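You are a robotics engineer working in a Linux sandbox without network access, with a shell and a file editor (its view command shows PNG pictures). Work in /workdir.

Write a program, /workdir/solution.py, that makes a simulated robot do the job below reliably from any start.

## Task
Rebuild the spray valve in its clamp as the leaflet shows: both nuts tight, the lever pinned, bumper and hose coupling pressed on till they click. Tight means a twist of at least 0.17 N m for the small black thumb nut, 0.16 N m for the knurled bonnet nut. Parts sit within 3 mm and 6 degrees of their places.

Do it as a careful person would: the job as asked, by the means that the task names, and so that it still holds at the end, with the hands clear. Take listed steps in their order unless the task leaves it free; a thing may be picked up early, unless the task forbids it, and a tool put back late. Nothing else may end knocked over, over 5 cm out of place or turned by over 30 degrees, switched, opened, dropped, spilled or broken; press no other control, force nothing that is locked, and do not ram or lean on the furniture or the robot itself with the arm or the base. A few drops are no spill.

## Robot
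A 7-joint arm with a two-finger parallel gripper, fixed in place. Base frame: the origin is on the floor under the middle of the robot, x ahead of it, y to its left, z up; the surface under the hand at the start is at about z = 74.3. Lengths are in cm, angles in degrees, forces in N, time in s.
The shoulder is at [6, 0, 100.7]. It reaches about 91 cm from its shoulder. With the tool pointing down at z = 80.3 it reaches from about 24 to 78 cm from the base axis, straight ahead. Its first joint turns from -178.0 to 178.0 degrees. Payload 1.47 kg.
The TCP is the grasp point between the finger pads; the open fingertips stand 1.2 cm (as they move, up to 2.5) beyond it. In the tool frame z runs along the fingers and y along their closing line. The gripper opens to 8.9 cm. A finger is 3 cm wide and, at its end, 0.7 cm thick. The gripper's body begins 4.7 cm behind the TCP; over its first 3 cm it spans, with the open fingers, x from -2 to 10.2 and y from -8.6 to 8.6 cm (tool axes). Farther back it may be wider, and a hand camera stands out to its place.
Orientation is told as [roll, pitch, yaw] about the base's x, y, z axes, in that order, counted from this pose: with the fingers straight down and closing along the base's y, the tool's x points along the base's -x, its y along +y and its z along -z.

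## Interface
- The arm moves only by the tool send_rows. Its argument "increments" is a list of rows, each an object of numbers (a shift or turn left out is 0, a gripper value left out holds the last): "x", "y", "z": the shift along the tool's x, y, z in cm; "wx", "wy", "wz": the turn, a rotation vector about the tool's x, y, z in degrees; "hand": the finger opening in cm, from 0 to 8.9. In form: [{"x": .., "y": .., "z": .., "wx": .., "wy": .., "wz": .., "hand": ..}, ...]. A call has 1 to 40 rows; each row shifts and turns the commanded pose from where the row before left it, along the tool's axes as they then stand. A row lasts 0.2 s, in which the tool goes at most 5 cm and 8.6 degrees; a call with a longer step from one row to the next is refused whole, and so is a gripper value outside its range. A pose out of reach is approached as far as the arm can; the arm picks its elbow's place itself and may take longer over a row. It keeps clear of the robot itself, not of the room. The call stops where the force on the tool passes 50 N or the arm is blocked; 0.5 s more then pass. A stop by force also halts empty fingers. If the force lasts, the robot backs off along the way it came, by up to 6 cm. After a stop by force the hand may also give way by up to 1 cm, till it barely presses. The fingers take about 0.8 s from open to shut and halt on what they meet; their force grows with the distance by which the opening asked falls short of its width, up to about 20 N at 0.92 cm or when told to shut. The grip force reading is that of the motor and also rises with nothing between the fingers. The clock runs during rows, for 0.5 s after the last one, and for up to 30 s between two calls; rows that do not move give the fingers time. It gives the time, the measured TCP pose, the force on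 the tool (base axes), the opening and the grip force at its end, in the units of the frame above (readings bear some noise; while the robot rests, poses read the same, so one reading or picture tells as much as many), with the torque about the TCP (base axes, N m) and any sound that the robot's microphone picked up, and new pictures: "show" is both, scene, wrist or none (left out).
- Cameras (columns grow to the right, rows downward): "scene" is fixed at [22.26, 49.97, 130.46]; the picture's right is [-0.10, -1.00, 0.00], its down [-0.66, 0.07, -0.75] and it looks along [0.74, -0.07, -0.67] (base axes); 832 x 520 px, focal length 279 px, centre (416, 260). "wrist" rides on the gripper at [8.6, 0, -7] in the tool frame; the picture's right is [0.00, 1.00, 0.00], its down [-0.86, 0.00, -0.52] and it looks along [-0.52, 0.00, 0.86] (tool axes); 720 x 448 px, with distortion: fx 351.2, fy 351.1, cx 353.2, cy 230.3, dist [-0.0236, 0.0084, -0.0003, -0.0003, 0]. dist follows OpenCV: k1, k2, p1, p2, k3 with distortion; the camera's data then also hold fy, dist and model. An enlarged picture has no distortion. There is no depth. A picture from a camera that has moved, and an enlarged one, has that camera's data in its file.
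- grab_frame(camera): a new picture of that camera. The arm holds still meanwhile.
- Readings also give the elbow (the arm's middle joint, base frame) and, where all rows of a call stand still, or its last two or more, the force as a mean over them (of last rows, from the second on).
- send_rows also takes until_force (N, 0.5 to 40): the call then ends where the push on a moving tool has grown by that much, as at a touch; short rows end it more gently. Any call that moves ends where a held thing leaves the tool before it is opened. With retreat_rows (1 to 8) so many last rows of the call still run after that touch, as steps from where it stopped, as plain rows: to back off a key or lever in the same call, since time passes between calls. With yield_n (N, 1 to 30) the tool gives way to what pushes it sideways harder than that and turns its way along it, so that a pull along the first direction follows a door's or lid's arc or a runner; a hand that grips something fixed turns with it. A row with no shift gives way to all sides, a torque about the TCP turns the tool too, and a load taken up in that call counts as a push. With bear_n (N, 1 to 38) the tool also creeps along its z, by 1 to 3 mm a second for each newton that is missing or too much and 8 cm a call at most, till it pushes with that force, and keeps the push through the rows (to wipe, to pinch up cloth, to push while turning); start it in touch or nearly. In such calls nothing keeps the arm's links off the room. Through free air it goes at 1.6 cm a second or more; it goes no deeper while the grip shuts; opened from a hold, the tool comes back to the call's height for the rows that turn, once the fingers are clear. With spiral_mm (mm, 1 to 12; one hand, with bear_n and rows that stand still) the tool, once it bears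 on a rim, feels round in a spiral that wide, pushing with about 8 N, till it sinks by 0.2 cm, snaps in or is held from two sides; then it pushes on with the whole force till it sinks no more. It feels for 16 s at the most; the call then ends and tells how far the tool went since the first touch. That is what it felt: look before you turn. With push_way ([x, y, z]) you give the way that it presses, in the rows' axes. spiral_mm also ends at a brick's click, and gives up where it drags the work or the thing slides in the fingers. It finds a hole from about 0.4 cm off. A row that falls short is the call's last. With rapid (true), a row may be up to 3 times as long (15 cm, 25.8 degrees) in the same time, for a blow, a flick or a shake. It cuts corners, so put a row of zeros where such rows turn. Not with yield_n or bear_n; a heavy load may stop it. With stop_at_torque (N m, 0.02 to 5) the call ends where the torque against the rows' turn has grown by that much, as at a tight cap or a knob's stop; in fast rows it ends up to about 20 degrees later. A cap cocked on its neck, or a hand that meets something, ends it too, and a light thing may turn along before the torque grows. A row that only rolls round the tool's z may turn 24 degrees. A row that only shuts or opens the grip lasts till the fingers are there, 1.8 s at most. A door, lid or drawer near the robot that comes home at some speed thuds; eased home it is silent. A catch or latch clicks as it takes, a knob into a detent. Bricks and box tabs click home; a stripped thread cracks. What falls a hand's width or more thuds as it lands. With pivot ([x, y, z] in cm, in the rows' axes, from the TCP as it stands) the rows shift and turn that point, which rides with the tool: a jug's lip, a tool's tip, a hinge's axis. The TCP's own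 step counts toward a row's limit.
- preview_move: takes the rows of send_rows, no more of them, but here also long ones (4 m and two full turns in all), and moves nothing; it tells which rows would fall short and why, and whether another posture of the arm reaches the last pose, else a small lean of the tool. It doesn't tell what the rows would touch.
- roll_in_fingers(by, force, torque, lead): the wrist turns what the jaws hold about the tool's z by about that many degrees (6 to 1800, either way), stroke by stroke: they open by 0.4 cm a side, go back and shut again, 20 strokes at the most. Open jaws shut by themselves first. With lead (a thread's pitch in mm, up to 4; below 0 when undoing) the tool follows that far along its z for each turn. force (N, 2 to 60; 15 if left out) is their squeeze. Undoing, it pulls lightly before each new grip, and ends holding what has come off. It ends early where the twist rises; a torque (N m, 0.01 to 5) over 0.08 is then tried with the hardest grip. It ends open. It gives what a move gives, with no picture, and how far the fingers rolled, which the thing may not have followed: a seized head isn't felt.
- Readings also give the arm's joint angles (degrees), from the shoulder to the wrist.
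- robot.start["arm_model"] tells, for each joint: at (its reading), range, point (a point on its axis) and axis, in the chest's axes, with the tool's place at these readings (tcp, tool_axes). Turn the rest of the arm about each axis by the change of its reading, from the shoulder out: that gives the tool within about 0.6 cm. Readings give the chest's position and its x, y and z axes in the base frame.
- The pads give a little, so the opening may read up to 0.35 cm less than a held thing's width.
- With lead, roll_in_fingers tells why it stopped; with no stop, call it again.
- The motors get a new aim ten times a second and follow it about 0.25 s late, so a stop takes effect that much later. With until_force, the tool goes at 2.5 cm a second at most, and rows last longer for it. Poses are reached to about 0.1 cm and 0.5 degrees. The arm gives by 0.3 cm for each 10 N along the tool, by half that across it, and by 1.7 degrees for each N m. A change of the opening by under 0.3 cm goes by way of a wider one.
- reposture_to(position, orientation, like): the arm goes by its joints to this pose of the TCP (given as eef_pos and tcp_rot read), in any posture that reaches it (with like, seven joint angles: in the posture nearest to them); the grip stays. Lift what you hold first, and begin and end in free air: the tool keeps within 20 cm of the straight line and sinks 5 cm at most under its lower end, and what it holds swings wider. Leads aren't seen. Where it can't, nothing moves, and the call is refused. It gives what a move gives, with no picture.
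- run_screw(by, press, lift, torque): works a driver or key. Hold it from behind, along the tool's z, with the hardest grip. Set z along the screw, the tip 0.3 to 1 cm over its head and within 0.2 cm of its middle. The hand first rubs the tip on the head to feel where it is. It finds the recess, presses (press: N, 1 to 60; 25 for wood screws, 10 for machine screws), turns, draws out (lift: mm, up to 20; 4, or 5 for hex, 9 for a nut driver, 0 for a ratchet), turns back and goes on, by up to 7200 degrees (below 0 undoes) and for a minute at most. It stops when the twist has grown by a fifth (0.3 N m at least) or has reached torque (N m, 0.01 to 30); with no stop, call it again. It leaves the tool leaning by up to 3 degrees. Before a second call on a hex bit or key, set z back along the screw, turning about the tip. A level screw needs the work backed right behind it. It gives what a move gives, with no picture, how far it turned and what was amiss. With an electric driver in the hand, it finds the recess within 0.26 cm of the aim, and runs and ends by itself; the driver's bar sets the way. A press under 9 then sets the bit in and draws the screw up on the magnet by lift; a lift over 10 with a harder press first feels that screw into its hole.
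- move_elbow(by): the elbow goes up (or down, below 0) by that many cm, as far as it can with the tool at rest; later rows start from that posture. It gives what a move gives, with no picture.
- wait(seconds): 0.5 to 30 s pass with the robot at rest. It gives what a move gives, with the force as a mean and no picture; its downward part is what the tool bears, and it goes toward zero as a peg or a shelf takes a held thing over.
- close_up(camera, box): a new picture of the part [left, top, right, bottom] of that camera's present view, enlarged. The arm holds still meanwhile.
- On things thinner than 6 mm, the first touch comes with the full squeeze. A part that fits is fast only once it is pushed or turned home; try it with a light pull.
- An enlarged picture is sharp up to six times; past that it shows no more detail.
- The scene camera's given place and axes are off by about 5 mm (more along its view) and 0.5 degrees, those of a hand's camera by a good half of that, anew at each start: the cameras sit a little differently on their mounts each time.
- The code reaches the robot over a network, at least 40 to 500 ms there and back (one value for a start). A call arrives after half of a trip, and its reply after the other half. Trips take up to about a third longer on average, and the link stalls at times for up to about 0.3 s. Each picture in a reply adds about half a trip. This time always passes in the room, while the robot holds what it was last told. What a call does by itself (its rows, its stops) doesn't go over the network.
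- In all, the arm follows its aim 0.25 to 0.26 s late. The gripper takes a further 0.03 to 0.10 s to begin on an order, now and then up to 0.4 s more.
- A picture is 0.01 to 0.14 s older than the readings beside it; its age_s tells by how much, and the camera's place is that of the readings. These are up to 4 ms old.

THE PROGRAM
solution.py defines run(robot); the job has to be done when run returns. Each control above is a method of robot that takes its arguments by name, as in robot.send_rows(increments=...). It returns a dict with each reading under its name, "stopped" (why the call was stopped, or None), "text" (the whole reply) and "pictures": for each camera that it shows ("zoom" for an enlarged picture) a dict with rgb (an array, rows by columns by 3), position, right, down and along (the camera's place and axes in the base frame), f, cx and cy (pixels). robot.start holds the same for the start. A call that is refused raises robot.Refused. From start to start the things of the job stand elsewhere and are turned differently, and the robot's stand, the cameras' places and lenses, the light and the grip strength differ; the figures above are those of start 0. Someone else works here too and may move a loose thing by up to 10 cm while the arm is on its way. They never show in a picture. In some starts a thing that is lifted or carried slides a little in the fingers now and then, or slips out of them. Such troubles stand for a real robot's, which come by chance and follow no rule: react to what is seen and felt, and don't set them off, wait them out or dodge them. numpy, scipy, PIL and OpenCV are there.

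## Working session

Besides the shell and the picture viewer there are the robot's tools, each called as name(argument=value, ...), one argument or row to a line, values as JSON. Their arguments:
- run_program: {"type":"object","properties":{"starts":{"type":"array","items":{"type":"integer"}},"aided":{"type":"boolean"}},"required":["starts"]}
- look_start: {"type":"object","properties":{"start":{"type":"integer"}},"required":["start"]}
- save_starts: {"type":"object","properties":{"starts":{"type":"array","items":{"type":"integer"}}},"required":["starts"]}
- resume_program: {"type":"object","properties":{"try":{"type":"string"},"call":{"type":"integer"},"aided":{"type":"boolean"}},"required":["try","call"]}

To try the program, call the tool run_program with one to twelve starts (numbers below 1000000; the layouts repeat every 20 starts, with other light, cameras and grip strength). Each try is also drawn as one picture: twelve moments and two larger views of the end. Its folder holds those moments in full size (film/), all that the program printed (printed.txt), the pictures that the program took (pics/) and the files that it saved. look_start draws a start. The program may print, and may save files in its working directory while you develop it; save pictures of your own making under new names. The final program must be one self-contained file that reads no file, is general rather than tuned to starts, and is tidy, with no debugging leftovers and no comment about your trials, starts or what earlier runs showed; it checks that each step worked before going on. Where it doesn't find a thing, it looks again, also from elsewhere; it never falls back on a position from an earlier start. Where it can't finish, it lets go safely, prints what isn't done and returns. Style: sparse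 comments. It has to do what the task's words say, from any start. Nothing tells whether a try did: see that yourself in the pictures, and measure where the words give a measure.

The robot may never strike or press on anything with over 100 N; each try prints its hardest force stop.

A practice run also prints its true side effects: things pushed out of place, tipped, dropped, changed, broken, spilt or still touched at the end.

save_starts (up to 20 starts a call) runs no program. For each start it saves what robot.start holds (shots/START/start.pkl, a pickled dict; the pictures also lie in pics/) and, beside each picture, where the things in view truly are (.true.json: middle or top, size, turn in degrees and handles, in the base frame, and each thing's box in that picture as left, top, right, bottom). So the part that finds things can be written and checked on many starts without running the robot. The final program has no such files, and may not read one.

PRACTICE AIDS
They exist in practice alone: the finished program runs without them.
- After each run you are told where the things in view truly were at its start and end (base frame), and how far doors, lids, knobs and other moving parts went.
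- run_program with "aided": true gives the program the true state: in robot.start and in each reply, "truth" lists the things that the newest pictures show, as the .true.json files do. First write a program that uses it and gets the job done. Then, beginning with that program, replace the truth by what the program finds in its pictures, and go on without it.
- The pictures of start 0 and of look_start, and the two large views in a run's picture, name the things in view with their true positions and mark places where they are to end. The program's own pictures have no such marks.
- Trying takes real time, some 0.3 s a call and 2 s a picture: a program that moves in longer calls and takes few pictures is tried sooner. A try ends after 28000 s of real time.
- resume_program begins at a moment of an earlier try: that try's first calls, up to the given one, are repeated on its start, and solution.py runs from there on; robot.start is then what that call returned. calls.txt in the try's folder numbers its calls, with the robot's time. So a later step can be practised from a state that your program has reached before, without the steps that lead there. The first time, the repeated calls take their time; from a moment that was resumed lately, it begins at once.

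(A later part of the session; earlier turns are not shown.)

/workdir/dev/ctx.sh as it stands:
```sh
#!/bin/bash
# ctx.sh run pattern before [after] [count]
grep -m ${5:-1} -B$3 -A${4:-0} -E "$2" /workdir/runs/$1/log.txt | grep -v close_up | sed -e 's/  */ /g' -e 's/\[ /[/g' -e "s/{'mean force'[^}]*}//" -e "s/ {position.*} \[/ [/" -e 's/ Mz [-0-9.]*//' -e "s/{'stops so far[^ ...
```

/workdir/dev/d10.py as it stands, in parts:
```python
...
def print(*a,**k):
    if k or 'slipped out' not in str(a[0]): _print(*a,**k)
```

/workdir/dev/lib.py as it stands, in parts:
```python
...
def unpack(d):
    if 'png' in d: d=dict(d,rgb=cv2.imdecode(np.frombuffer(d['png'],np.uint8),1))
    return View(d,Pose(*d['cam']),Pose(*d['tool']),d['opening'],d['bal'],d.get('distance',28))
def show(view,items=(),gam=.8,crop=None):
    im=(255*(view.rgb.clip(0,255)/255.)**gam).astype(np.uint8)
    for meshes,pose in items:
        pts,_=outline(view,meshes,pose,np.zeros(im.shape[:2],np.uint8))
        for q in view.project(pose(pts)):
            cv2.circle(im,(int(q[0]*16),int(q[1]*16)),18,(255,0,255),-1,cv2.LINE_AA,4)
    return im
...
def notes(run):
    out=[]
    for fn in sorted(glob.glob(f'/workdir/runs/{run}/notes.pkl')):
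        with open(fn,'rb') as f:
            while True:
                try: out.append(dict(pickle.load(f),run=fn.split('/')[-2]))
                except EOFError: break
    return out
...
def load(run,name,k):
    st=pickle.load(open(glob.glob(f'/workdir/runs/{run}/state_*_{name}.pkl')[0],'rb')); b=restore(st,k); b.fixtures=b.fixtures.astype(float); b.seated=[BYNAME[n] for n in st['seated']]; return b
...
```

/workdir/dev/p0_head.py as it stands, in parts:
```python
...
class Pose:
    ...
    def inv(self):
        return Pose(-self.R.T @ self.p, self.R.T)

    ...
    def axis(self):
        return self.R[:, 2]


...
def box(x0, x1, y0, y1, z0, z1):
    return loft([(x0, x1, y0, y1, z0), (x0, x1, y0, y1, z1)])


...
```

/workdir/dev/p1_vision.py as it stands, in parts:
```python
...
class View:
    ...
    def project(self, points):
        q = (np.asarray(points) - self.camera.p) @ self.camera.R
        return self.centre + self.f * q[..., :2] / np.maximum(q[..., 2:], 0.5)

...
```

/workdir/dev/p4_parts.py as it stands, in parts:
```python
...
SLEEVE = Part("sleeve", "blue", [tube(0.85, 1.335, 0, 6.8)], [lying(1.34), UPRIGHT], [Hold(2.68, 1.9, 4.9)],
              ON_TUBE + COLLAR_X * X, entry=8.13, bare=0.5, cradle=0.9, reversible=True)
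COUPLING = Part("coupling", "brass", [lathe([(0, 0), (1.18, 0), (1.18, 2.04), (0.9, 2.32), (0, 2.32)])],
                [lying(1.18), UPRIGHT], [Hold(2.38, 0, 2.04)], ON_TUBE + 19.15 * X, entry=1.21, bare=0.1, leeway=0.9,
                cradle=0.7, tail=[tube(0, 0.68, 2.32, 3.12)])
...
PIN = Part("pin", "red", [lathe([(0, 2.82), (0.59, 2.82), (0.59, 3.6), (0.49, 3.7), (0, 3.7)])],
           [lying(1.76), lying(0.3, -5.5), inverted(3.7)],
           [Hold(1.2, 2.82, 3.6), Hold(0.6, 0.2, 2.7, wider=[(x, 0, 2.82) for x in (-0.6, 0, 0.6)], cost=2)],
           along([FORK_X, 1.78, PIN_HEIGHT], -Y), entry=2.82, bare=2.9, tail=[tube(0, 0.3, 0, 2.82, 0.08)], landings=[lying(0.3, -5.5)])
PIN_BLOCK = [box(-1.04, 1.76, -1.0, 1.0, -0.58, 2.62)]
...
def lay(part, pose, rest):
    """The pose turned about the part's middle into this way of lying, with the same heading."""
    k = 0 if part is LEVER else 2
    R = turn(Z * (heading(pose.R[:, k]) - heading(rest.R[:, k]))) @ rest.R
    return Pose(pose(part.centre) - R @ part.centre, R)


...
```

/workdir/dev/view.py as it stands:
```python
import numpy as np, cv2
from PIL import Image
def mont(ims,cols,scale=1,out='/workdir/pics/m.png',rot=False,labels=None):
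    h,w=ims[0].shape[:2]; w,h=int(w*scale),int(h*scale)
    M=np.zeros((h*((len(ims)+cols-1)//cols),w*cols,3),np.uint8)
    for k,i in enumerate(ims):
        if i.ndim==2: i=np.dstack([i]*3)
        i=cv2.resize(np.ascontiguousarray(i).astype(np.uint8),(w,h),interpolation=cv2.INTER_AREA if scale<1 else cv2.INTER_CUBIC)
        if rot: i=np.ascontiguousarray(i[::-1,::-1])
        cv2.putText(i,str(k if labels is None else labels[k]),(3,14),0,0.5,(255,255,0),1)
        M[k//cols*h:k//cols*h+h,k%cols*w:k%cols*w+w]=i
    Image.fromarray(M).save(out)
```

run_program(
  starts=[1000,1001,1002,1003,1005,1006,1007,1008,1009,1011,1012,1014],
  aided=true,
)

```text
start 1000: the program ran to its end; ended at 994 s after 399 calls; force stops 0; side effects: none; picture: runs/041_start1000/film.png
truly, at the start (base frame, cm): face gasket middle [33.4, 38.5, 74.5], turned -72.0 degrees; spray face middle [46.7, 44.0, 74.7], turned -87.0 degrees; valve spring middle [66.8, 29.4, 75.2], turned 121.0 degrees; grip sleeve middle [56.8, 11.6, 75.6], turned 45.0 degrees; squeeze lever middle [63.6, 19.6, 74.9], turned 173.0 degrees; pivot pin middle [47.4, 14.1, 76.1], turned -45.0 degrees; small black thumb nut middle [40.7, 13.7, 74.9], turned -33.0 degrees; rubber bumper middle [38.6, 53.3, 75.5], turned 161.0 degrees; knurled bonnet nut middle [39.0, 35.0, 75.0], turned 99.0 degrees; hose coupling middle [52.3, 5.7, 75.5], turned -135.0 degrees
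truly, at the end (base frame, cm): spray face middle [42.0, 38.5, 82.2], turned -159.0 degrees; valve stem middle [49.0, 31.4, 81.3], turned 27.0 degrees; grip sleeve middle [53.0, 27.4, 78.8], turned 45.0 degrees; squeeze lever middle [49.9, 30.6, 83.2], turned -45.0 degrees; pivot pin middle [45.7, 34.6, 83.3], turned -45.0 degrees; small black thumb nut middle [42.0, 38.5, 83.3], turned -67.0 degrees; rubber bumper middle [42.0, 38.5, 81.6], turned 62.0 degrees; knurled bonnet nut middle [49.1, 31.4, 81.0], turned 164.0 degrees; hose coupling middle [56.6, 23.9, 78.8], turned -172.0 degrees; spray valve leaflet middle [72.1, 44.5, 87.3], turned -40.0 degrees
Trouble: the thumb nut slipped out.
The valve is rebuilt.

start 1001: the program ran to its end; ended at 1012 s after 389 calls; force stops 0; side effects: none; picture: runs/041_start1001/film.png
truly, at the start (base frame, cm): face gasket middle [28.8, 44.3, 74.5], turned -53.0 degrees; spray face middle [39.4, 37.3, 74.7], turned 44.0 degrees; valve spring middle [32.2, 48.3, 75.2], turned 161.0 degrees; valve stem middle [46.8, 49.5, 75.7], turned 47.0 degrees; grip sleeve middle [49.7, 25.7, 75.6], turned 45.0 degrees; squeeze lever middle [59.2, 32.3, 74.9], turned 179.0 degrees; pivot pin middle [40.4, 28.3, 76.1], turned -45.0 degrees; small black thumb nut middle [28.2, 32.7, 74.9], turned 84.0 degrees; rubber bumper middle [33.8, 59.7, 75.5], turned 165.0 degrees; knurled bonnet nut middle [52.1, 43.7, 75.0], turned 12.0 degrees; hose coupling middle [45.2, 19.8, 75.5], turned -135.0 degrees
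truly, at the end (base frame, cm): face gasket middle [34.9, 52.7, 81.5], turned 118.0 degrees; spray face middle [34.9, 52.6, 82.2], turned -3.0 degrees; valve stem middle [42.0, 45.5, 81.3], turned 34.0 degrees; grip sleeve middle [46.0, 41.6, 78.7], turned 42.0 degrees; squeeze lever middle [42.9, 44.7, 83.2], turned -45.0 degrees; pivot pin middle [38.7, 48.7, 83.3], turned -45.0 degrees; small black thumb nut middle [34.9, 52.6, 83.3], turned -20.0 degrees; rubber bumper middle [34.9, 52.6, 81.6], turned 67.0 degrees; knurled bonnet nut middle [42.0, 45.5, 81.0], turned 137.0 degrees; hose coupling middle [49.5, 38.0, 78.8], turned 127.0 degrees; spray valve leaflet middle [59.3, 65.0, 87.3], turned -51.0 degrees
The valve is rebuilt.

start 1002: the program ran to its end; ended at 1107 s after 425 calls; force stops 0; side effects: none; picture: runs/041_start1002/film.png
truly, at the start (base frame, cm): face gasket middle [43.2, -5.5, 75.1], turned -82.0 degrees; spray face middle [46.5, -15.2, 74.7], turned 177.0 degrees; valve spring middle [52.0, -19.8, 75.2], turned -109.0 degrees; valve stem middle [50.3, -3.1, 75.7], turned 122.0 degrees; grip sleeve middle [48.4, -42.0, 75.6], turned 0.0 degrees; squeeze lever middle [60.5, -43.4, 74.9], turned -106.0 degrees; pivot pin middle [43.6, -33.5, 76.1], turned -90.0 degrees; small black thumb nut middle [51.3, -27.1, 74.9], turned 143.0 degrees; rubber bumper middle [57.4, -7.9, 75.5], turned 140.0 degrees; knurled bonnet nut middle [66.1, -20.4, 75.0], turned -89.0 degrees; hose coupling middle [41.0, -42.9, 75.5], turned 180.0 degrees; rinse jet middle [58.4, 33.0, 75.0], turned -90.0 degrees
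truly, at the end (base frame, cm): face gasket middle [56.9, -12.5, 81.5], turned -53.0 degrees; spray face middle [57.0, -12.4, 82.2], turned -90.0 degrees; grip sleeve middle [56.9, -28.1, 78.7], turned -177.0 degrees; squeeze lever middle [56.8, -23.7, 83.2], turned -91.0 degrees; pivot pin middle [56.8, -17.9, 83.3], turned -89.0 degrees; small black thumb nut middle [56.9, -12.5, 83.3], turned 44.0 degrees; rubber bumper middle [56.9, -12.5, 81.6], turned 173.0 degrees; knurled bonnet nut middle [56.9, -22.5, 81.0], turned 46.0 degrees; hose coupling middle [56.9, -33.1, 78.8], turned -180.0 degrees; spray valve leaflet middle [84.8, -23.0, 87.3], turned -100.0 degrees
Trouble: the stem slipped out.
Trouble: the coupling is no longer where it was.
The valve is rebuilt.

start 1003: the program ran to its end; ended at 1134 s after 439 calls; force stops 0; side effects: none; picture: runs/041_start1003/film.png
truly, at the start (base frame, cm): face gasket middle [56.0, 0.1, 74.5], turned -97.0 degrees; spray face middle [45.9, 1.8, 74.7], turned 1.0 degrees; grip sleeve middle [58.4, -32.0, 75.6], turned 0.0 degrees; squeeze lever middle [62.3, -19.8, 74.9], turned 50.0 degrees; pivot pin middle [53.6, -23.5, 76.1], turned -90.0 degrees; small black thumb nut middle [73.3, -20.5, 74.9], turned -100.0 degrees; rubber bumper middle [67.6, 9.7, 75.5], turned -143.0 degrees; knurled bonnet nut middle [76.5, -31.7, 75.0], turned -84.0 degrees; hose coupling middle [51.0, -32.9, 75.5], turned 180.0 degrees
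truly, at the end (base frame, cm): spray face middle [66.9, -2.5, 82.2], turned -50.0 degrees; grip sleeve middle [66.9, -18.1, 78.8], turned 180.0 degrees; squeeze lever middle [66.8, -13.7, 83.2], turned -91.0 degrees; pivot pin middle [66.8, -7.9, 83.3], turned -90.0 degrees; small black thumb nut middle [66.9, -2.5, 83.3], turned 159.0 degrees; rubber bumper middle [66.9, -2.5, 81.6], turned -1.0 degrees; knurled bonnet nut middle [66.9, -12.5, 81.0], turned 5.0 degrees; hose coupling middle [66.9, -23.1, 78.8], turned 159.0 degrees; spray valve leaflet middle [93.3, -12.5, 87.3], turned -98.0 degrees
Trouble: the gasket is no longer where it was.
Trouble: the gasket slipped out.
The valve is rebuilt.

start 1005: the program ran to its end; ended at 990 s after 404 calls; force stops 0; side effects: none; picture: runs/041_start1005/film.png
truly, at the start (base frame, cm): face gasket middle [28.2, 42.9, 74.5], turned -19.0 degrees; spray face middle [32.8, 60.7, 74.7], turned 150.0 degrees; valve spring middle [47.3, 50.0, 75.2], turned -61.0 degrees; valve stem middle [35.8, 36.5, 75.7], turned -25.0 degrees; grip sleeve middle [49.7, 18.6, 75.6], turned 45.0 degrees; squeeze lever middle [62.5, 29.4, 74.9], turned -8.0 degrees; pivot pin middle [40.4, 21.2, 76.1], turned -45.0 degrees; small black thumb nut middle [53.8, 23.7, 74.9], turned -50.0 degrees; rubber bumper middle [38.1, 52.6, 75.5], turned -124.0 degrees; knurled bonnet nut middle [33.0, 18.9, 75.0], turned -70.0 degrees; hose coupling middle [45.2, 12.7, 75.5], turned -135.0 degrees
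truly, at the end (base frame, cm): face gasket middle [35.0, 45.6, 81.5], turned 170.0 degrees; spray face middle [35.0, 45.5, 82.2], turned 5.0 degrees; valve stem middle [42.0, 38.4, 81.3], turned -88.0 degrees; grip sleeve middle [46.0, 34.5, 78.8], turned 45.0 degrees; squeeze lever middle [42.8, 37.6, 83.2], turned -45.0 degrees; pivot pin middle [38.7, 41.6, 83.3], turned -45.0 degrees; small black thumb nut middle [34.9, 45.5, 83.3], turned -160.0 degrees; rubber bumper middle [34.9, 45.5, 81.6], turned -20.0 degrees; knurled bonnet nut middle [42.0, 38.5, 81.0], turned 29.0 degrees; hose coupling middle [49.5, 30.9, 78.8], turned -161.0 degrees; spray valve leaflet middle [64.0, 56.0, 87.3], turned -50.0 degrees
Trouble: the fingers did not close on the spray face.
The valve is rebuilt.

start 1006: the program ran to its end; ended at 985 s after 409 calls; force stops 0; side effects: none; picture: runs/041_start1006/film.png
truly, at the start (base frame, cm): face gasket middle [46.7, -8.4, 74.5], turned -73.0 degrees; spray face middle [67.8, -19.6, 74.7], turned 119.0 degrees; valve spring middle [55.6, 3.3, 74.9], turned 146.0 degrees; valve stem middle [32.6, -39.2, 75.4], turned 161.0 degrees; grip sleeve middle [48.4, -42.0, 75.6], turned 0.0 degrees; squeeze lever middle [51.7, -27.6, 74.9], turned 67.0 degrees; pivot pin middle [43.6, -33.5, 76.1], turned -90.0 degrees; small black thumb nut middle [34.5, -9.3, 74.6], turned -19.0 degrees; rubber bumper middle [61.8, -1.8, 75.5], turned 18.0 degrees; knurled bonnet nut middle [52.4, -58.5, 74.7], turned 127.0 degrees; hose coupling middle [41.0, -42.9, 75.5], turned 180.0 degrees
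truly, at the end (base frame, cm): face gasket middle [56.9, -12.5, 81.5], turned -4.0 degrees; spray face middle [56.9, -12.5, 82.2], turned -24.0 degrees; grip sleeve middle [56.9, -28.1, 78.8], turned 0.0 degrees; squeeze lever middle [56.8, -23.7, 83.2], turned -91.0 degrees; pivot pin middle [56.8, -17.9, 83.3], turned -90.0 degrees; small black thumb nut middle [56.9, -12.5, 83.3], turned 40.0 degrees; rubber bumper middle [56.9, -12.5, 81.6], turned -150.0 degrees; knurled bonnet nut middle [56.9, -22.5, 81.0], turned 54.0 degrees; hose coupling middle [56.9, -33.1, 78.8], turned 166.0 degrees; spray valve leaflet middle [85.1, -25.6, 87.3], turned -96.0 degrees
The valve is rebuilt.

start 1007: the program ran to its end; ended at 1037 s after 417 calls; force stops 0; side effects: none; picture: runs/041_start1007/film.png
truly, at the start (base frame, cm): face gasket middle [35.6, 39.2, 75.3], turned -45.0 degrees; spray face middle [52.6, 21.4, 74.7], turned -50.0 degrees; valve spring middle [47.7, 16.8, 74.9], turned 54.0 degrees; valve stem middle [54.2, 7.7, 75.4], turned -164.0 degrees; grip sleeve middle [67.4, 15.1, 75.6], turned 45.0 degrees; squeeze lever middle [75.5, 11.5, 74.6], turned -141.0 degrees; pivot pin middle [58.1, 17.7, 76.1], turned -45.0 degrees; small black thumb nut middle [41.3, 34.1, 74.9], turned -124.0 degrees; rubber bumper middle [57.9, 50.1, 75.5], turned -129.0 degrees; knurled bonnet nut middle [53.1, 29.4, 75.0], turned 24.0 degrees; hose coupling middle [62.9, 9.2, 75.5], turned -135.0 degrees
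truly, at the end (base frame, cm): face gasket middle [52.7, 42.0, 81.5], turned 174.0 degrees; spray face middle [52.7, 42.0, 82.2], turned 4.0 degrees; valve stem middle [59.7, 34.9, 81.3], turned -137.0 degrees; grip sleeve middle [63.6, 31.0, 78.8], turned -135.0 degrees; squeeze lever middle [60.5, 34.0, 83.2], turned -45.0 degrees; pivot pin middle [56.3, 38.1, 83.3], turned -45.0 degrees; small black thumb nut middle [52.6, 42.0, 83.3], turned -157.0 degrees; rubber bumper middle [52.6, 42.0, 81.6], turned -26.0 degrees; knurled bonnet nut middle [59.7, 34.9, 81.0], turned -114.0 degrees; hose coupling middle [67.2, 27.4, 78.8], turned -145.0 degrees; spray valve leaflet middle [74.5, 53.9, 87.3], turned -45.0 degrees
The valve is rebuilt.

start 1008: the program ran to its end; ended at 1048 s after 422 calls; force stops 0; side effects: none; picture: runs/041_start1008/film.png
truly, at the start (base frame, cm): face gasket middle [40.5, 39.9, 74.5], turned -18.0 degrees; spray face middle [66.1, 43.4, 74.7], turned -65.0 degrees; valve spring middle [28.1, 43.1, 74.9], turned -67.0 degrees; valve stem middle [56.9, 50.7, 75.7], turned 107.0 degrees; grip sleeve middle [67.4, 22.2, 75.6], turned 45.0 degrees; squeeze lever middle [55.4, 33.8, 74.9], turned -126.0 degrees; pivot pin middle [58.1, 24.8, 76.1], turned -45.0 degrees; small black thumb nut middle [49.1, 35.6, 74.9], turned 158.0 degrees; rubber bumper middle [43.0, 50.1, 75.5], turned 32.0 degrees; knurled bonnet nut middle [56.0, 16.3, 74.9], turned 58.0 degrees; hose coupling middle [62.9, 16.3, 75.5], turned -135.0 degrees
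truly, at the end (base frame, cm): spray face middle [52.6, 49.0, 82.2], turned -107.0 degrees; valve stem middle [59.7, 42.0, 81.3], turned 59.0 degrees; grip sleeve middle [63.6, 38.0, 78.8], turned 45.0 degrees; squeeze lever middle [60.5, 41.1, 83.2], turned -46.0 degrees; pivot pin middle [56.3, 45.2, 83.3], turned -45.0 degrees; small black thumb nut middle [52.6, 49.1, 83.3], turned 126.0 degrees; rubber bumper middle [52.6, 49.1, 81.6], turned 29.0 degrees; knurled bonnet nut middle [59.7, 42.0, 81.0], turned -63.0 degrees; hose coupling middle [67.2, 34.5, 78.8], turned 53.0 degrees; spray valve leaflet middle [76.5, 62.6, 87.3], turned -43.0 degrees
The valve is rebuilt.

start 1009: the program ran to its end; ended at 1442 s after 550 calls; force stops 0; side effects: none; picture: runs/041_start1009/film.png
truly, at the start (base frame, cm): face gasket middle [46.5, 33.2, 75.0], turned -51.0 degrees; spray face middle [41.5, 16.7, 74.4], turned 102.0 degrees; valve spring middle [55.7, 33.2, 75.2], turned 165.0 degrees; valve stem middle [67.0, 39.5, 75.7], turned -15.0 degrees; grip sleeve middle [74.5, 8.0, 75.6], turned 45.0 degrees; squeeze lever middle [85.3, 9.1, 74.6], turned 100.0 degrees; pivot pin middle [65.1, 10.6, 76.1], turned -45.0 degrees; small black thumb nut middle [58.0, 28.2, 74.9], turned 120.0 degrees; rubber bumper middle [69.4, 16.9, 75.5], turned -52.0 degrees; knurled bonnet nut middle [51.2, 40.8, 75.0], turned 33.0 degrees; hose coupling middle [69.9, 2.1, 75.5], turned -135.0 degrees
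truly, at the end (base frame, cm): spray face middle [59.7, 34.9, 82.2], turned 54.0 degrees; valve stem middle [66.8, 27.8, 81.3], turned -56.0 degrees; grip sleeve middle [70.7, 23.9, 78.8], turned 45.0 degrees; squeeze lever middle [67.6, 27.0, 83.2], turned -45.0 degrees; pivot pin middle [63.4, 31.0, 83.3], turned -45.0 degrees; small black thumb nut middle [59.7, 34.9, 83.3], turned -175.0 degrees; rubber bumper middle [59.7, 34.9, 81.6], turned 171.0 degrees; knurled bonnet nut middle [66.8, 27.9, 81.0], turned 39.0 degrees; hose coupling middle [74.3, 20.3, 78.8], turned 40.0 degrees; spray valve leaflet middle [86.0, 44.9, 87.3], turned -42.0 degrees
Trouble: the fingers did not close on the spray face.
Trouble: the fingers met something near the lever.
Trouble: the fingers met something near the lever.
The valve is rebuilt.

start 1011: the program ran to its end; ended at 949 s after 389 calls; force stops 0; side effects: none; picture: runs/041_start1011/film.png
truly, at the start (base frame, cm): face gasket middle [25.2, 35.2, 75.3], turned -49.0 degrees; spray face middle [23.3, 27.3, 74.6], turned 144.0 degrees; valve spring middle [47.4, 7.5, 75.2], turned -171.0 degrees; valve stem middle [40.4, 7.8, 75.4], turned 156.0 degrees; grip sleeve middle [56.8, 11.6, 75.6], turned 45.0 degrees; squeeze lever middle [68.3, 16.3, 74.9], turned -71.0 degrees; pivot pin middle [47.4, 14.1, 76.1], turned -45.0 degrees; small black thumb nut middle [35.3, 35.4, 74.9], turned 174.0 degrees; rubber bumper middle [32.3, 42.0, 75.5], turned -127.0 degrees; knurled bonnet nut middle [49.3, 27.5, 75.0], turned -127.0 degrees; hose coupling middle [52.3, 5.7, 75.5], turned -135.0 degrees; spray valve leaflet middle [65.2, 49.5, 87.3], turned -46.0 degrees
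truly, at the end (base frame, cm): spray face middle [42.0, 38.5, 82.2], turned 84.0 degrees; valve stem middle [49.1, 31.4, 81.3], turned 136.0 degrees; grip sleeve middle [53.0, 27.4, 78.8], turned -135.0 degrees; squeeze lever middle [49.9, 30.6, 83.2], turned -45.0 degrees; pivot pin middle [45.7, 34.6, 83.3], turned -45.0 degrees; small black thumb nut middle [42.0, 38.5, 83.3], turned -41.0 degrees; rubber bumper middle [42.0, 38.5, 81.6], turned 20.0 degrees; knurled bonnet nut middle [49.1, 31.4, 81.0], turned -27.0 degrees; hose coupling middle [56.6, 23.9, 78.8], turned 134.0 degrees; spray valve leaflet middle [65.2, 49.5, 87.3], turned -46.0 degrees
The valve is rebuilt.

start 1012: the program ran to its end; ended at 965 s after 377 calls; force stops 0; side effects: none; picture: runs/041_start1012/film.png
truly, at the start (base frame, cm): face gasket middle [43.7, 42.5, 74.5], turned -35.0 degrees; spray face middle [49.9, 22.2, 74.7], turned -137.0 degrees; valve spring middle [52.9, 15.1, 74.9], turned -103.0 degrees; valve stem middle [50.2, 45.8, 75.7], turned 133.0 degrees; grip sleeve middle [67.4, 22.2, 75.6], turned 45.0 degrees; squeeze lever middle [66.3, 38.2, 74.9], turned 61.0 degrees; pivot pin middle [58.1, 24.8, 76.1], turned -45.0 degrees; small black thumb nut middle [26.4, 41.1, 74.6], turned 1.0 degrees; rubber bumper middle [54.6, 61.5, 75.5], turned 25.0 degrees; knurled bonnet nut middle [34.3, 32.7, 74.7], turned 166.0 degrees; hose coupling middle [62.9, 16.3, 75.5], turned -135.0 degrees
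truly, at the end (base frame, cm): face gasket middle [52.6, 49.1, 81.5], turned 164.0 degrees; spray face middle [52.6, 49.1, 82.2], turned -29.0 degrees; valve stem middle [59.7, 42.0, 81.3], turned 110.0 degrees; grip sleeve middle [63.6, 38.0, 78.8], turned 45.0 degrees; squeeze lever middle [60.5, 41.2, 83.2], turned -45.0 degrees; pivot pin middle [56.3, 45.2, 83.3], turned -45.0 degrees; small black thumb nut middle [52.6, 49.1, 83.3], turned 37.0 degrees; rubber bumper middle [52.6, 49.1, 81.6], turned 116.0 degrees; knurled bonnet nut middle [59.7, 42.0, 81.0], turned -115.0 degrees; hose coupling middle [67.2, 34.5, 78.8], turned 53.0 degrees; spray valve leaflet middle [82.7, 57.4, 87.3], turned -40.0 degrees
The valve is rebuilt.

start 1014: the program ran to its end; ended at 962 s after 383 calls; force stops 0; side effects: none; picture: runs/041_start1014/film.png
truly, at the start (base frame, cm): face gasket middle [46.4, 29.7, 74.5], turned -31.0 degrees; spray face middle [55.5, 29.3, 74.7], turned 52.0 degrees; valve spring middle [47.5, 21.3, 75.2], turned -173.0 degrees; valve stem middle [48.6, 41.8, 75.7], turned 67.0 degrees; grip sleeve middle [71.0, 11.6, 75.6], turned 45.0 degrees; squeeze lever middle [75.8, 33.5, 74.9], turned -39.0 degrees; pivot pin middle [61.6, 14.1, 76.1], turned -45.0 degrees; small black thumb nut middle [54.0, 13.1, 74.9], turned -60.0 degrees; rubber bumper middle [34.9, 28.1, 75.4], turned -90.0 degrees; knurled bonnet nut middle [60.2, 43.1, 75.0], turned -16.0 degrees; hose coupling middle [66.4, 5.7, 75.5], turned -135.0 degrees
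truly, at the end (base frame, cm): face gasket middle [56.1, 38.5, 81.5], turned -173.0 degrees; spray face middle [56.2, 38.4, 82.2], turned -74.0 degrees; valve stem middle [63.2, 31.4, 81.3], turned -54.0 degrees; grip sleeve middle [67.2, 27.4, 78.8], turned 45.0 degrees; squeeze lever middle [64.1, 30.6, 83.2], turned -45.0 degrees; pivot pin middle [59.9, 34.6, 83.3], turned -45.0 degrees; small black thumb nut middle [56.1, 38.5, 83.3], turned -118.0 degrees; rubber bumper middle [56.1, 38.5, 81.6], turned 0.0 degrees; knurled bonnet nut middle [63.2, 31.4, 81.0], turned -108.0 degrees; hose coupling middle [70.9, 23.7, 78.8], turned 35.0 degrees; spray valve leaflet middle [82.5, 51.6, 87.3], turned -54.0 degrees
The valve is rebuilt.
```

```bash
cd /workdir; for s in 1005 1009; do W=170 dev/ctx.sh 041_start$s 'TROUBLE the fingers did not close' 7 0 | grep -E "#|until|w [0-4]"; grep -A12 "TROUBLE the fingers did not close" runs/041_start$s/log.txt | grep "# insp" | head -1 | sed 's/  */ /g'; done;  grep -E "# (plan|inspect) (stroke )?lever|TROUBLE" runs/041_start1009/log.txt | sed 's/  */ /g' | cut -c1-170; W=170 dev/ctx.sh 041_start1009 'TROUBLE the fingers met' 2 0 2
```

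```text
 # plan spray face cost 0.9 at [-12.23 9.14 0. ] ax [-0. -0. 1.] tilts 0 0 grasp [0. 0. 2.5] way [0. 0. 0.]
86 152.1 send {9, until_force: 8} [-12.25 9.17 3.98] -5.0 [-0. -0.1] F [0.6 0. 0.1] w 5.62 0.1 [64, 50, 3, 73, -3, 56, -62] 
 # pick spray face q0.00 L0.0 [0. 0. 0.] [0. 0. 0.] true-fit [4.27 -4.44 -0.09] {'tilt': 0}
88 154.1 send {5, until_force: 5} [-12.25 9.19 2.47] -5.0 [-0. -0.1] F [0.5 -0.2 0.8] w 5.62 0.1 [64, 52, 3, 73, -3, 55, -62] 
89 155.8 send {2} [-12.24 9.2 2.49] -5.0 [0.1 -0.1] F [-0.7 0.6 0.2] w 0.0 16.2 [64, 52, 3, 73, -3, 55, -62] 
 # TROUBLE the fingers did not close on the spray face
 # inspect spray face guess [-12.2 9.1 0.9] s0.39 [-9.97 12.81 1.78] tilt 100 true [-8.39 4.33 0.36] 0
 # plan spray face cost 2.6 at [-0.01 -25.77 -0.3 ] ax [0. 0. 1.] tilts 5 5 grasp [-0.03 0. 2.62] way [0. 0. 0.]
84 169.1 send {9, until_force: 8} [0.03 -25.55 3.9 ] -106.2 [-4.9 1.2] F [-0.4 0.4 0.6] w 5.56 0.1 [20, 9, 5, 140, -2, 36, -2] 
 # pick spray face q0.00 L0.0 [0. 0. 0.] [0. 0. 0.] true-fit [-1.21 -7.59 -0.09] {'tilt': 0}
86 171.8 send {5, until_force: 5} [0.03 -25.77 2.35] -106.2 [-4.9 1.2] F [1.1 -0.3 -0.3] w 5.56 0.1 [25, 11, 1, 141, -1, 33, -2] 
87 173.8 send {2} [0.02 -25.79 2.34] -106.2 [-4.9 1.2] F [0.1 0. 0. ] w 0.0 22.5 [25, 11, 1, 141, -1, 33, -2] 
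 # TROUBLE the fingers did not close on the spray face
 # inspect spray face guess [ -0. -25.8 0.6] s0.00 None None true [ -6.96 -22.5 0.06] 0
 # TROUBLE the fingers did not close on the spray face
 # inspect lever guess [33.7 1.8 0.7] s0.73 [36.35 -0.1 0.27] tilt 0 true [36.37 -0.21 0.26] 0
 # plan stroke lever [37.04 2.65 2.38] by [ 0. -5.1 0. ] axis [-0. 0.85 -0.53]
 # inspect lever guess [33.6 -2.4 0.7] s0.77 [36.55 -3.54 0.27] tilt 0 true [36.59 -3.53 0.26] 0
 # plan stroke lever [34.15 -0.18 3.01] by [ 3.3 -5.72 0. ] axis [-0. 0.5 -0.87]
 # inspect lever guess [36.4 -6.7 0.7] s0.74 [36.37 -6.68 0.27] tilt 0 true [36.38 -6.71 0.26] 0
 # inspect lever guess [33.1 -6.1 0.7] s0.75 [36.36 -6.65 0.27] tilt 0 true [36.38 -6.71 0.26] 0
 # plan lever cost 2.1 at [38.34 -6.97 0.27] ax [-0. 0. 1.] tilts 15 15 grasp [7.58 0. 2.58] way [0. 0. 0.]
 # TROUBLE the fingers met something near the lever
 # inspect lever guess [33.1 -6.1 0.7] s0.77 [36.38 -6.67 0.27] tilt 0 true [36.38 -6.71 0.26] 0
 # plan lever cost 2.5 at [38.35 -6.98 0.27] ax [0. 0. 1.] tilts 10 10 grasp [ 7.79 -0. 2.51] way [0. 0. 0.]
 # TROUBLE the fingers met something near the lever
 # inspect lever guess [33.1 -6.1 0.7] s0.79 [36.41 -6.63 0.27] tilt 0 true [36.38 -6.71 0.26] 0
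 # plan stroke lever [30.46 -3.29 2.65] by [ 3.12 -1.8 0. ] axis [ 0.18 0.18 -0.97]
 # inspect lever guess [35.8 -7.7 0.7] s0.87 [36.5 -7.17 0.36] tilt 3 true [36.45 -7.21 0.26] 0
 # inspect lever guess [33.2 -7.2 0.8] s0.81 [36.49 -7.14 0.27] tilt 0 true [36.45 -7.21 0.26] 0
 # plan lever cost 2.1 at [38.49 -7.11 0.27] ax [0. 0. 1.] tilts 15 15 grasp [4.08 0. 2.58] way [0. 0. 0.]
 # inspect lever guess [ 6.6 -9.6 1. ] s0.89 [ 9.38 -11.57 0.65] tilt 0 true [ 9.44 -11.61 0.56] 0
 # plan lever cost 0.7 at [ 11.02 -12.71 0.65] ax [-0. 0. 1.] tilts 0 0 grasp [0. 0. 2.05] way [0. 0. 0.]
 # pick lever q0.56 L15.0 [0.01 -0.01 -0.03] [0. 0. 0.] true-fit [-0.04 0.07 0.02] {'tilt': 0}
442 1186.6 send {5, until_force: 5} [30.71 -5.6 3.3 ] 170.7 [-2.4 -14.7] F [0.8 0.1 0.8] w 3.0 1.0 [20, 61, -17, 59, 1, 55, 66] stopped in row 5: the force on the tool ch
 # TROUBLE the fingers met something near the lever
--
 # pick lever q0.31 L15.0 [-0.11 -0.04 0.05] [0. 0. 0.] true-fit [0.11 0.09 -0.05] {'tilt': 0}
456 1219.7 send {5, until_force: 5} [30.63 -5.68 3.21] -8.9 [-1.5 -9.9] F [-0.1 -0.4 -0.1] w 2.99 0.5 [12, 62, -5, 55, -6, 59, -113] stopped in row 5: the force on the to
 # TROUBLE the fingers met something near the lever
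```

```bash
cd /workdir; ls runs/041_start1009/pics | awk -F_ '$1>=430 && $1<=470' | grep png | tr '\n' ' '; cat dev/lib.py | head -40
```

```text
438_zoom.png 441_zoom.png 445_zoom.png 449_zoom.png 461_zoom.png 465_zoom.png import pickle,sys,glob,json
for _f in sorted(glob.glob('/workdir/dev/p[0-9]_*.py')): exec(compile(open(_f).read(),_f,'exec'))
from view import mont
np.set_printoptions(precision=3,suppress=True,linewidth=170)
def unpack(d):
    if 'png' in d: d=dict(d,rgb=cv2.imdecode(np.frombuffer(d['png'],np.uint8),1))
    return View(d,Pose(*d['cam']),Pose(*d['tool']),d['opening'],d['bal'],d.get('distance',28))
def show(view,items=(),gam=.8,crop=None):
    im=(255*(view.rgb.clip(0,255)/255.)**gam).astype(np.uint8)
    for meshes,pose in items:
        pts,_=outline(view,meshes,pose,np.zeros(im.shape[:2],np.uint8))
        for q in view.project(pose(pts)):
            cv2.circle(im,(int(q[0]*16),int(q[1]*16)),18,(255,0,255),-1,cv2.LINE_AA,4)
    return im
def survey(k):
    d=pickle.load(open(sorted(glob.glob(f'/workdir/runs/01[34]_start{k}/survey.pkl'))[-1],'rb'))
    return Pose(*d['valve'])+-0.15*Z,[unpack(dict(v,bal=v['bal']*np.array([74/62,1,84/76]))) for v in d['views']],d
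def truths(k):
    th={}
    for c in ('scene','wrist'):
        for t in json.load(open(f'/workdir/shots/{k}/pics/000_{c}.true.json'))['things']: th[t['name']]=t
    return th
NAMES=dict(zip(PARTS,['face gasket','spray face','small black thumb nut','rubber bumper','valve spring','valve stem','knurled bonnet nut','grip sleeve','hose coupling','squeeze lever','pivot pin']))
def tcentre(part,pose):
    p=np.concatenate([m.points for m in part.meshes]); return pose((p.min(0)+p.max(0))/2)
def mkbench(k):
    class Rb: start=pickle.load(open(f'/workdir/shots/{k}/start.pkl','rb'))
    b=Bench(Arm(Rb)); b.valve,b.views,d=survey(k); b.arm.level=b.valve.p[2]; b.map_bench(); return b
BYNAME={p.name:p for p in PARTS}
def restore(st,k=0):
    class Rb: start=pickle.load(open(f'/workdir/shots/{k%20}/start.pkl','rb'))
    b=Bench(Arm(Rb)); b.valve=Pose(*st['valve']); b.arm.level=b.valve.p[2]; b.mat,b.front,b.fixtures=st['mat'],st['front'],st['fix']
    b.places={BYNAME[n]:Pose(*q) for n,q in st['places'].items()}; b.views=[unpack(v) for v in st.get('views',[])]
    b.cradles={p:q(p.points) for p,q in b.places.items() if p in (GASKET,SLEEVE,COUPLING,PIN) and p.name not in st.get('seated',[])}; return b
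def notes(run):
    out=[]
    for fn in sorted(glob.glob(f'/workdir/runs/{run}/notes.pkl')):
        with open(fn,'rb') as f:
            while True:
                try: out.append(dict(pickle.load(f),run=fn.split('/')[-2]))
```

```bash
cd /workdir/dev; export OPENBLAS_NUM_THREADS=1; python3 - <<'E'
from lib import *
ns=[n for n in notes('041_start1009') if n['tag']=='inspect' and n['part']=='lever']
ims=[]
for n in (ns[3],ns[-2]):
    for v in n['views']:
        v=unpack(v); ims.append(cv2.resize(show(v),(720,448)))
im=np.vstack([np.hstack(ims[:2]),np.hstack(ims[2:])])
cv2.imwrite('/tmp/a.png',im[...,::-1])
E
```

```text
(no output)
```

View /tmp/a.png

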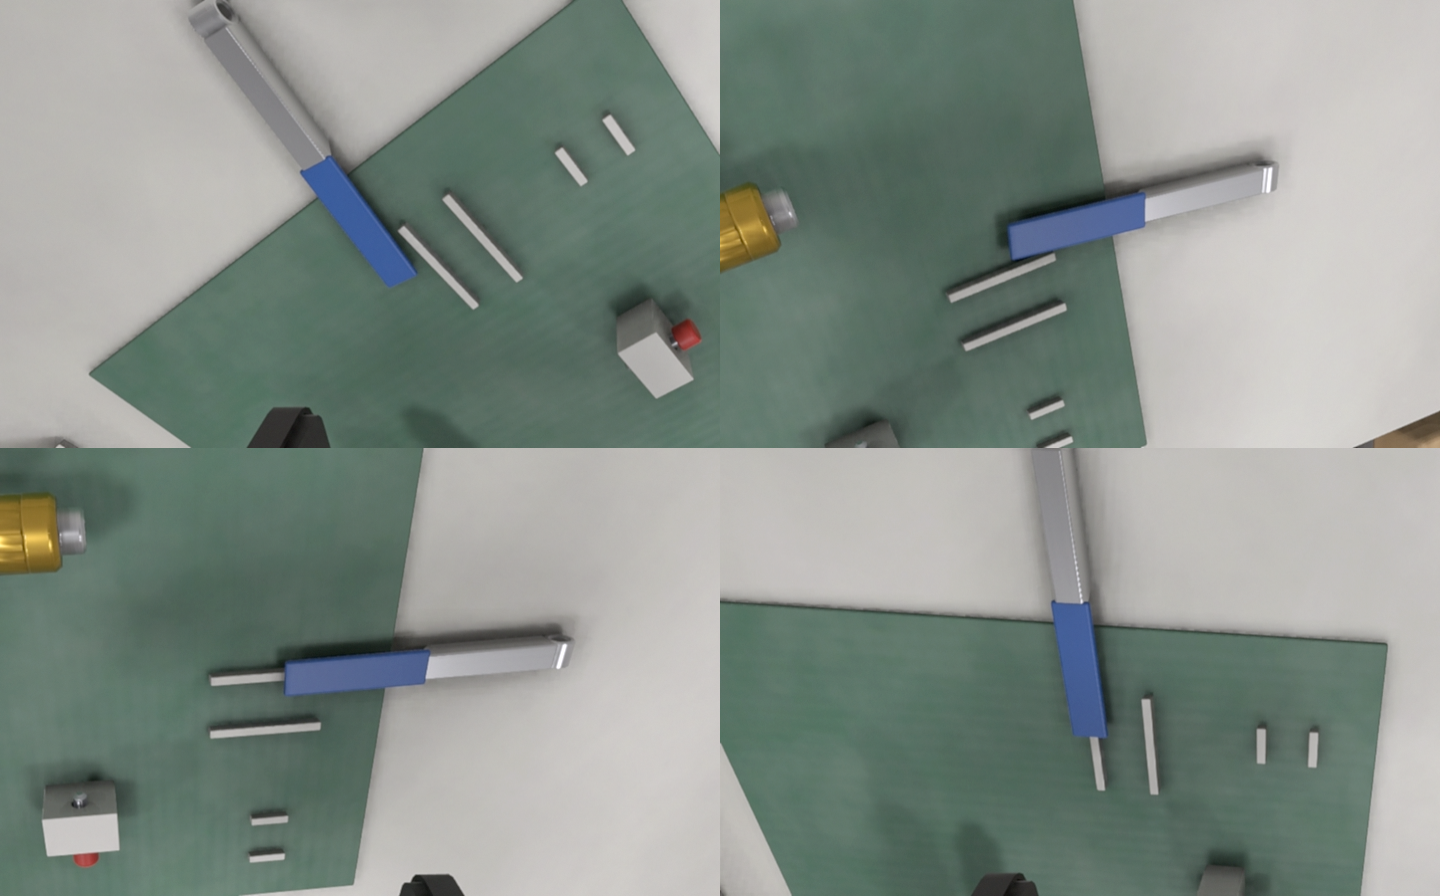

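```bash
cd /workdir/dev; export OPENBLAS_NUM_THREADS=1; python3 - <<'E'
from lib import *
import glob
st=pickle.load(open(glob.glob('/workdir/runs/041_start1009/state_*_gasket.pkl')[0],'rb'))
P={n:Pose(*q) for n,q in st['places'].items()}
def rails(r,off,z0,z1,h=.5): return [box(r-h,r,y-.2,y+.2,z0,z1) for y in (-off,off)]
ns=[n for n in notes('041_start1009') if n['tag']=='inspect' and n['part']=='lever']
ims=[]
for n in (ns[3],):
    for v in n['views']:
        v=unpack(v); im=show(v,[(rails(1.34,1.15,1.0,5.8),P['sleeve']),(rails(1.18,1.05,.3,1.9),P['coupling']),(PIN_BLOCK,P['pin'])])
        c=v.project(P['sleeve'](SLEEVE.centre)*.6+.4*P['coupling'](COUPLING.centre)).astype(int)
        im=cv2.copyMakeBorder(im,300,300,300,300,0)[c[1]+300-200:c[1]+300+200,c[0]+300-220:c[0]+300+220]
        ims.append(im)
V=Pose(*st['valve']).inv()
for k in ('sleeve','coupling','pin','gasket'): print(k,V(P[k].p),P[k].axis@V.R.T,P[k].R[:,0])
for s in (1009,1007):
    n=[n for n in notes(f'041_start{s}') if n['tag']=='inspect' and n['part']=='gasket'][0]
    ims.append(cv2.resize(show(unpack(n['views'][0])),(440,274)))
im=np.vstack([np.hstack(ims[:2]),np.hstack(ims[2:])])
cv2.imwrite('/tmp/a.png',im[...,::-1])
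E
```

```text
sleeve [26.077 -8.558  1.463] [ 1.    -0.003 -0.01 ] [-0.007  0.007 -1.   ]
coupling [ 28.898 -15.985   1.222] [0.996 0.033 0.084] [ 0.07  -0.047 -0.996]
pin [ 21.123 -11.518   1.91 ] [-0.041 -0.999 -0.004] [ 0.003  0.003 -1.   ]
gasket [ -8.165 -10.601   0.498] [-0.008  0.207  0.978] [ 0.707 -0.707  0.009]
```

View /tmp/a.png

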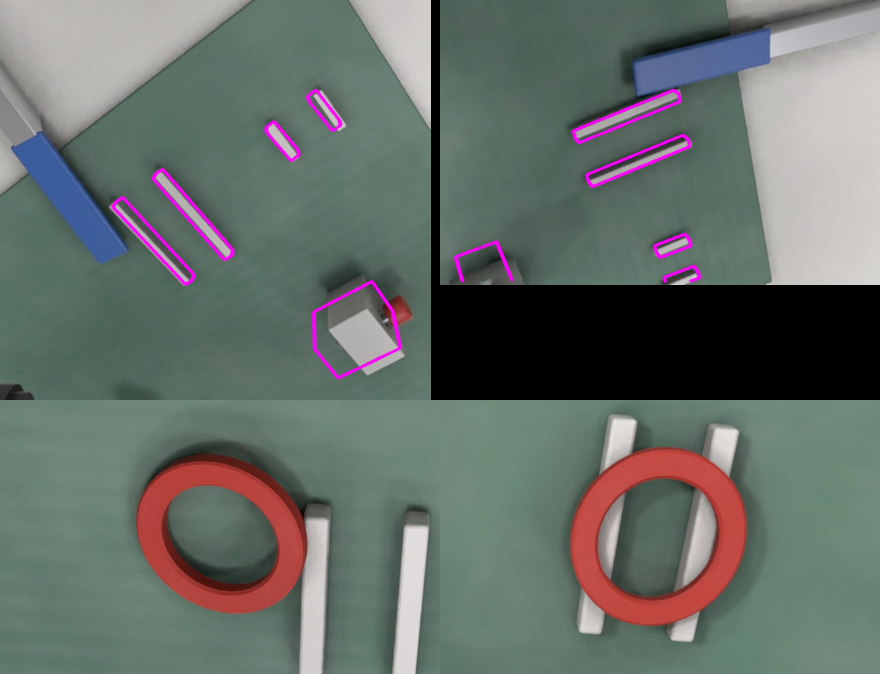

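```bash
cd /workdir/dev; export OPENBLAS_NUM_THREADS=1; python3 - <<'E'
from lib import *
ims=[]
B=[box(-1.04,1.76,-1.6,1.6,0.5,2.5)]
for s in (1009,1002):
    n=[n for n in notes(f'041_start{s}') if n['tag']=='inspect' and n['part']=='pin'][0]
    p=Pose(*n['fit']); p=lay(PIN,p,PIN.rests[0])
    for v in n['views']:
        ims.append(cv2.resize(show(unpack(v),[(B,p),(PIN.shown,p)]),(480,299)))
im=np.vstack([np.hstack(ims[:2]),np.hstack(ims[2:])])
cv2.imwrite('/tmp/a.png',im[...,::-1])
E
```

```text
(no output)
```

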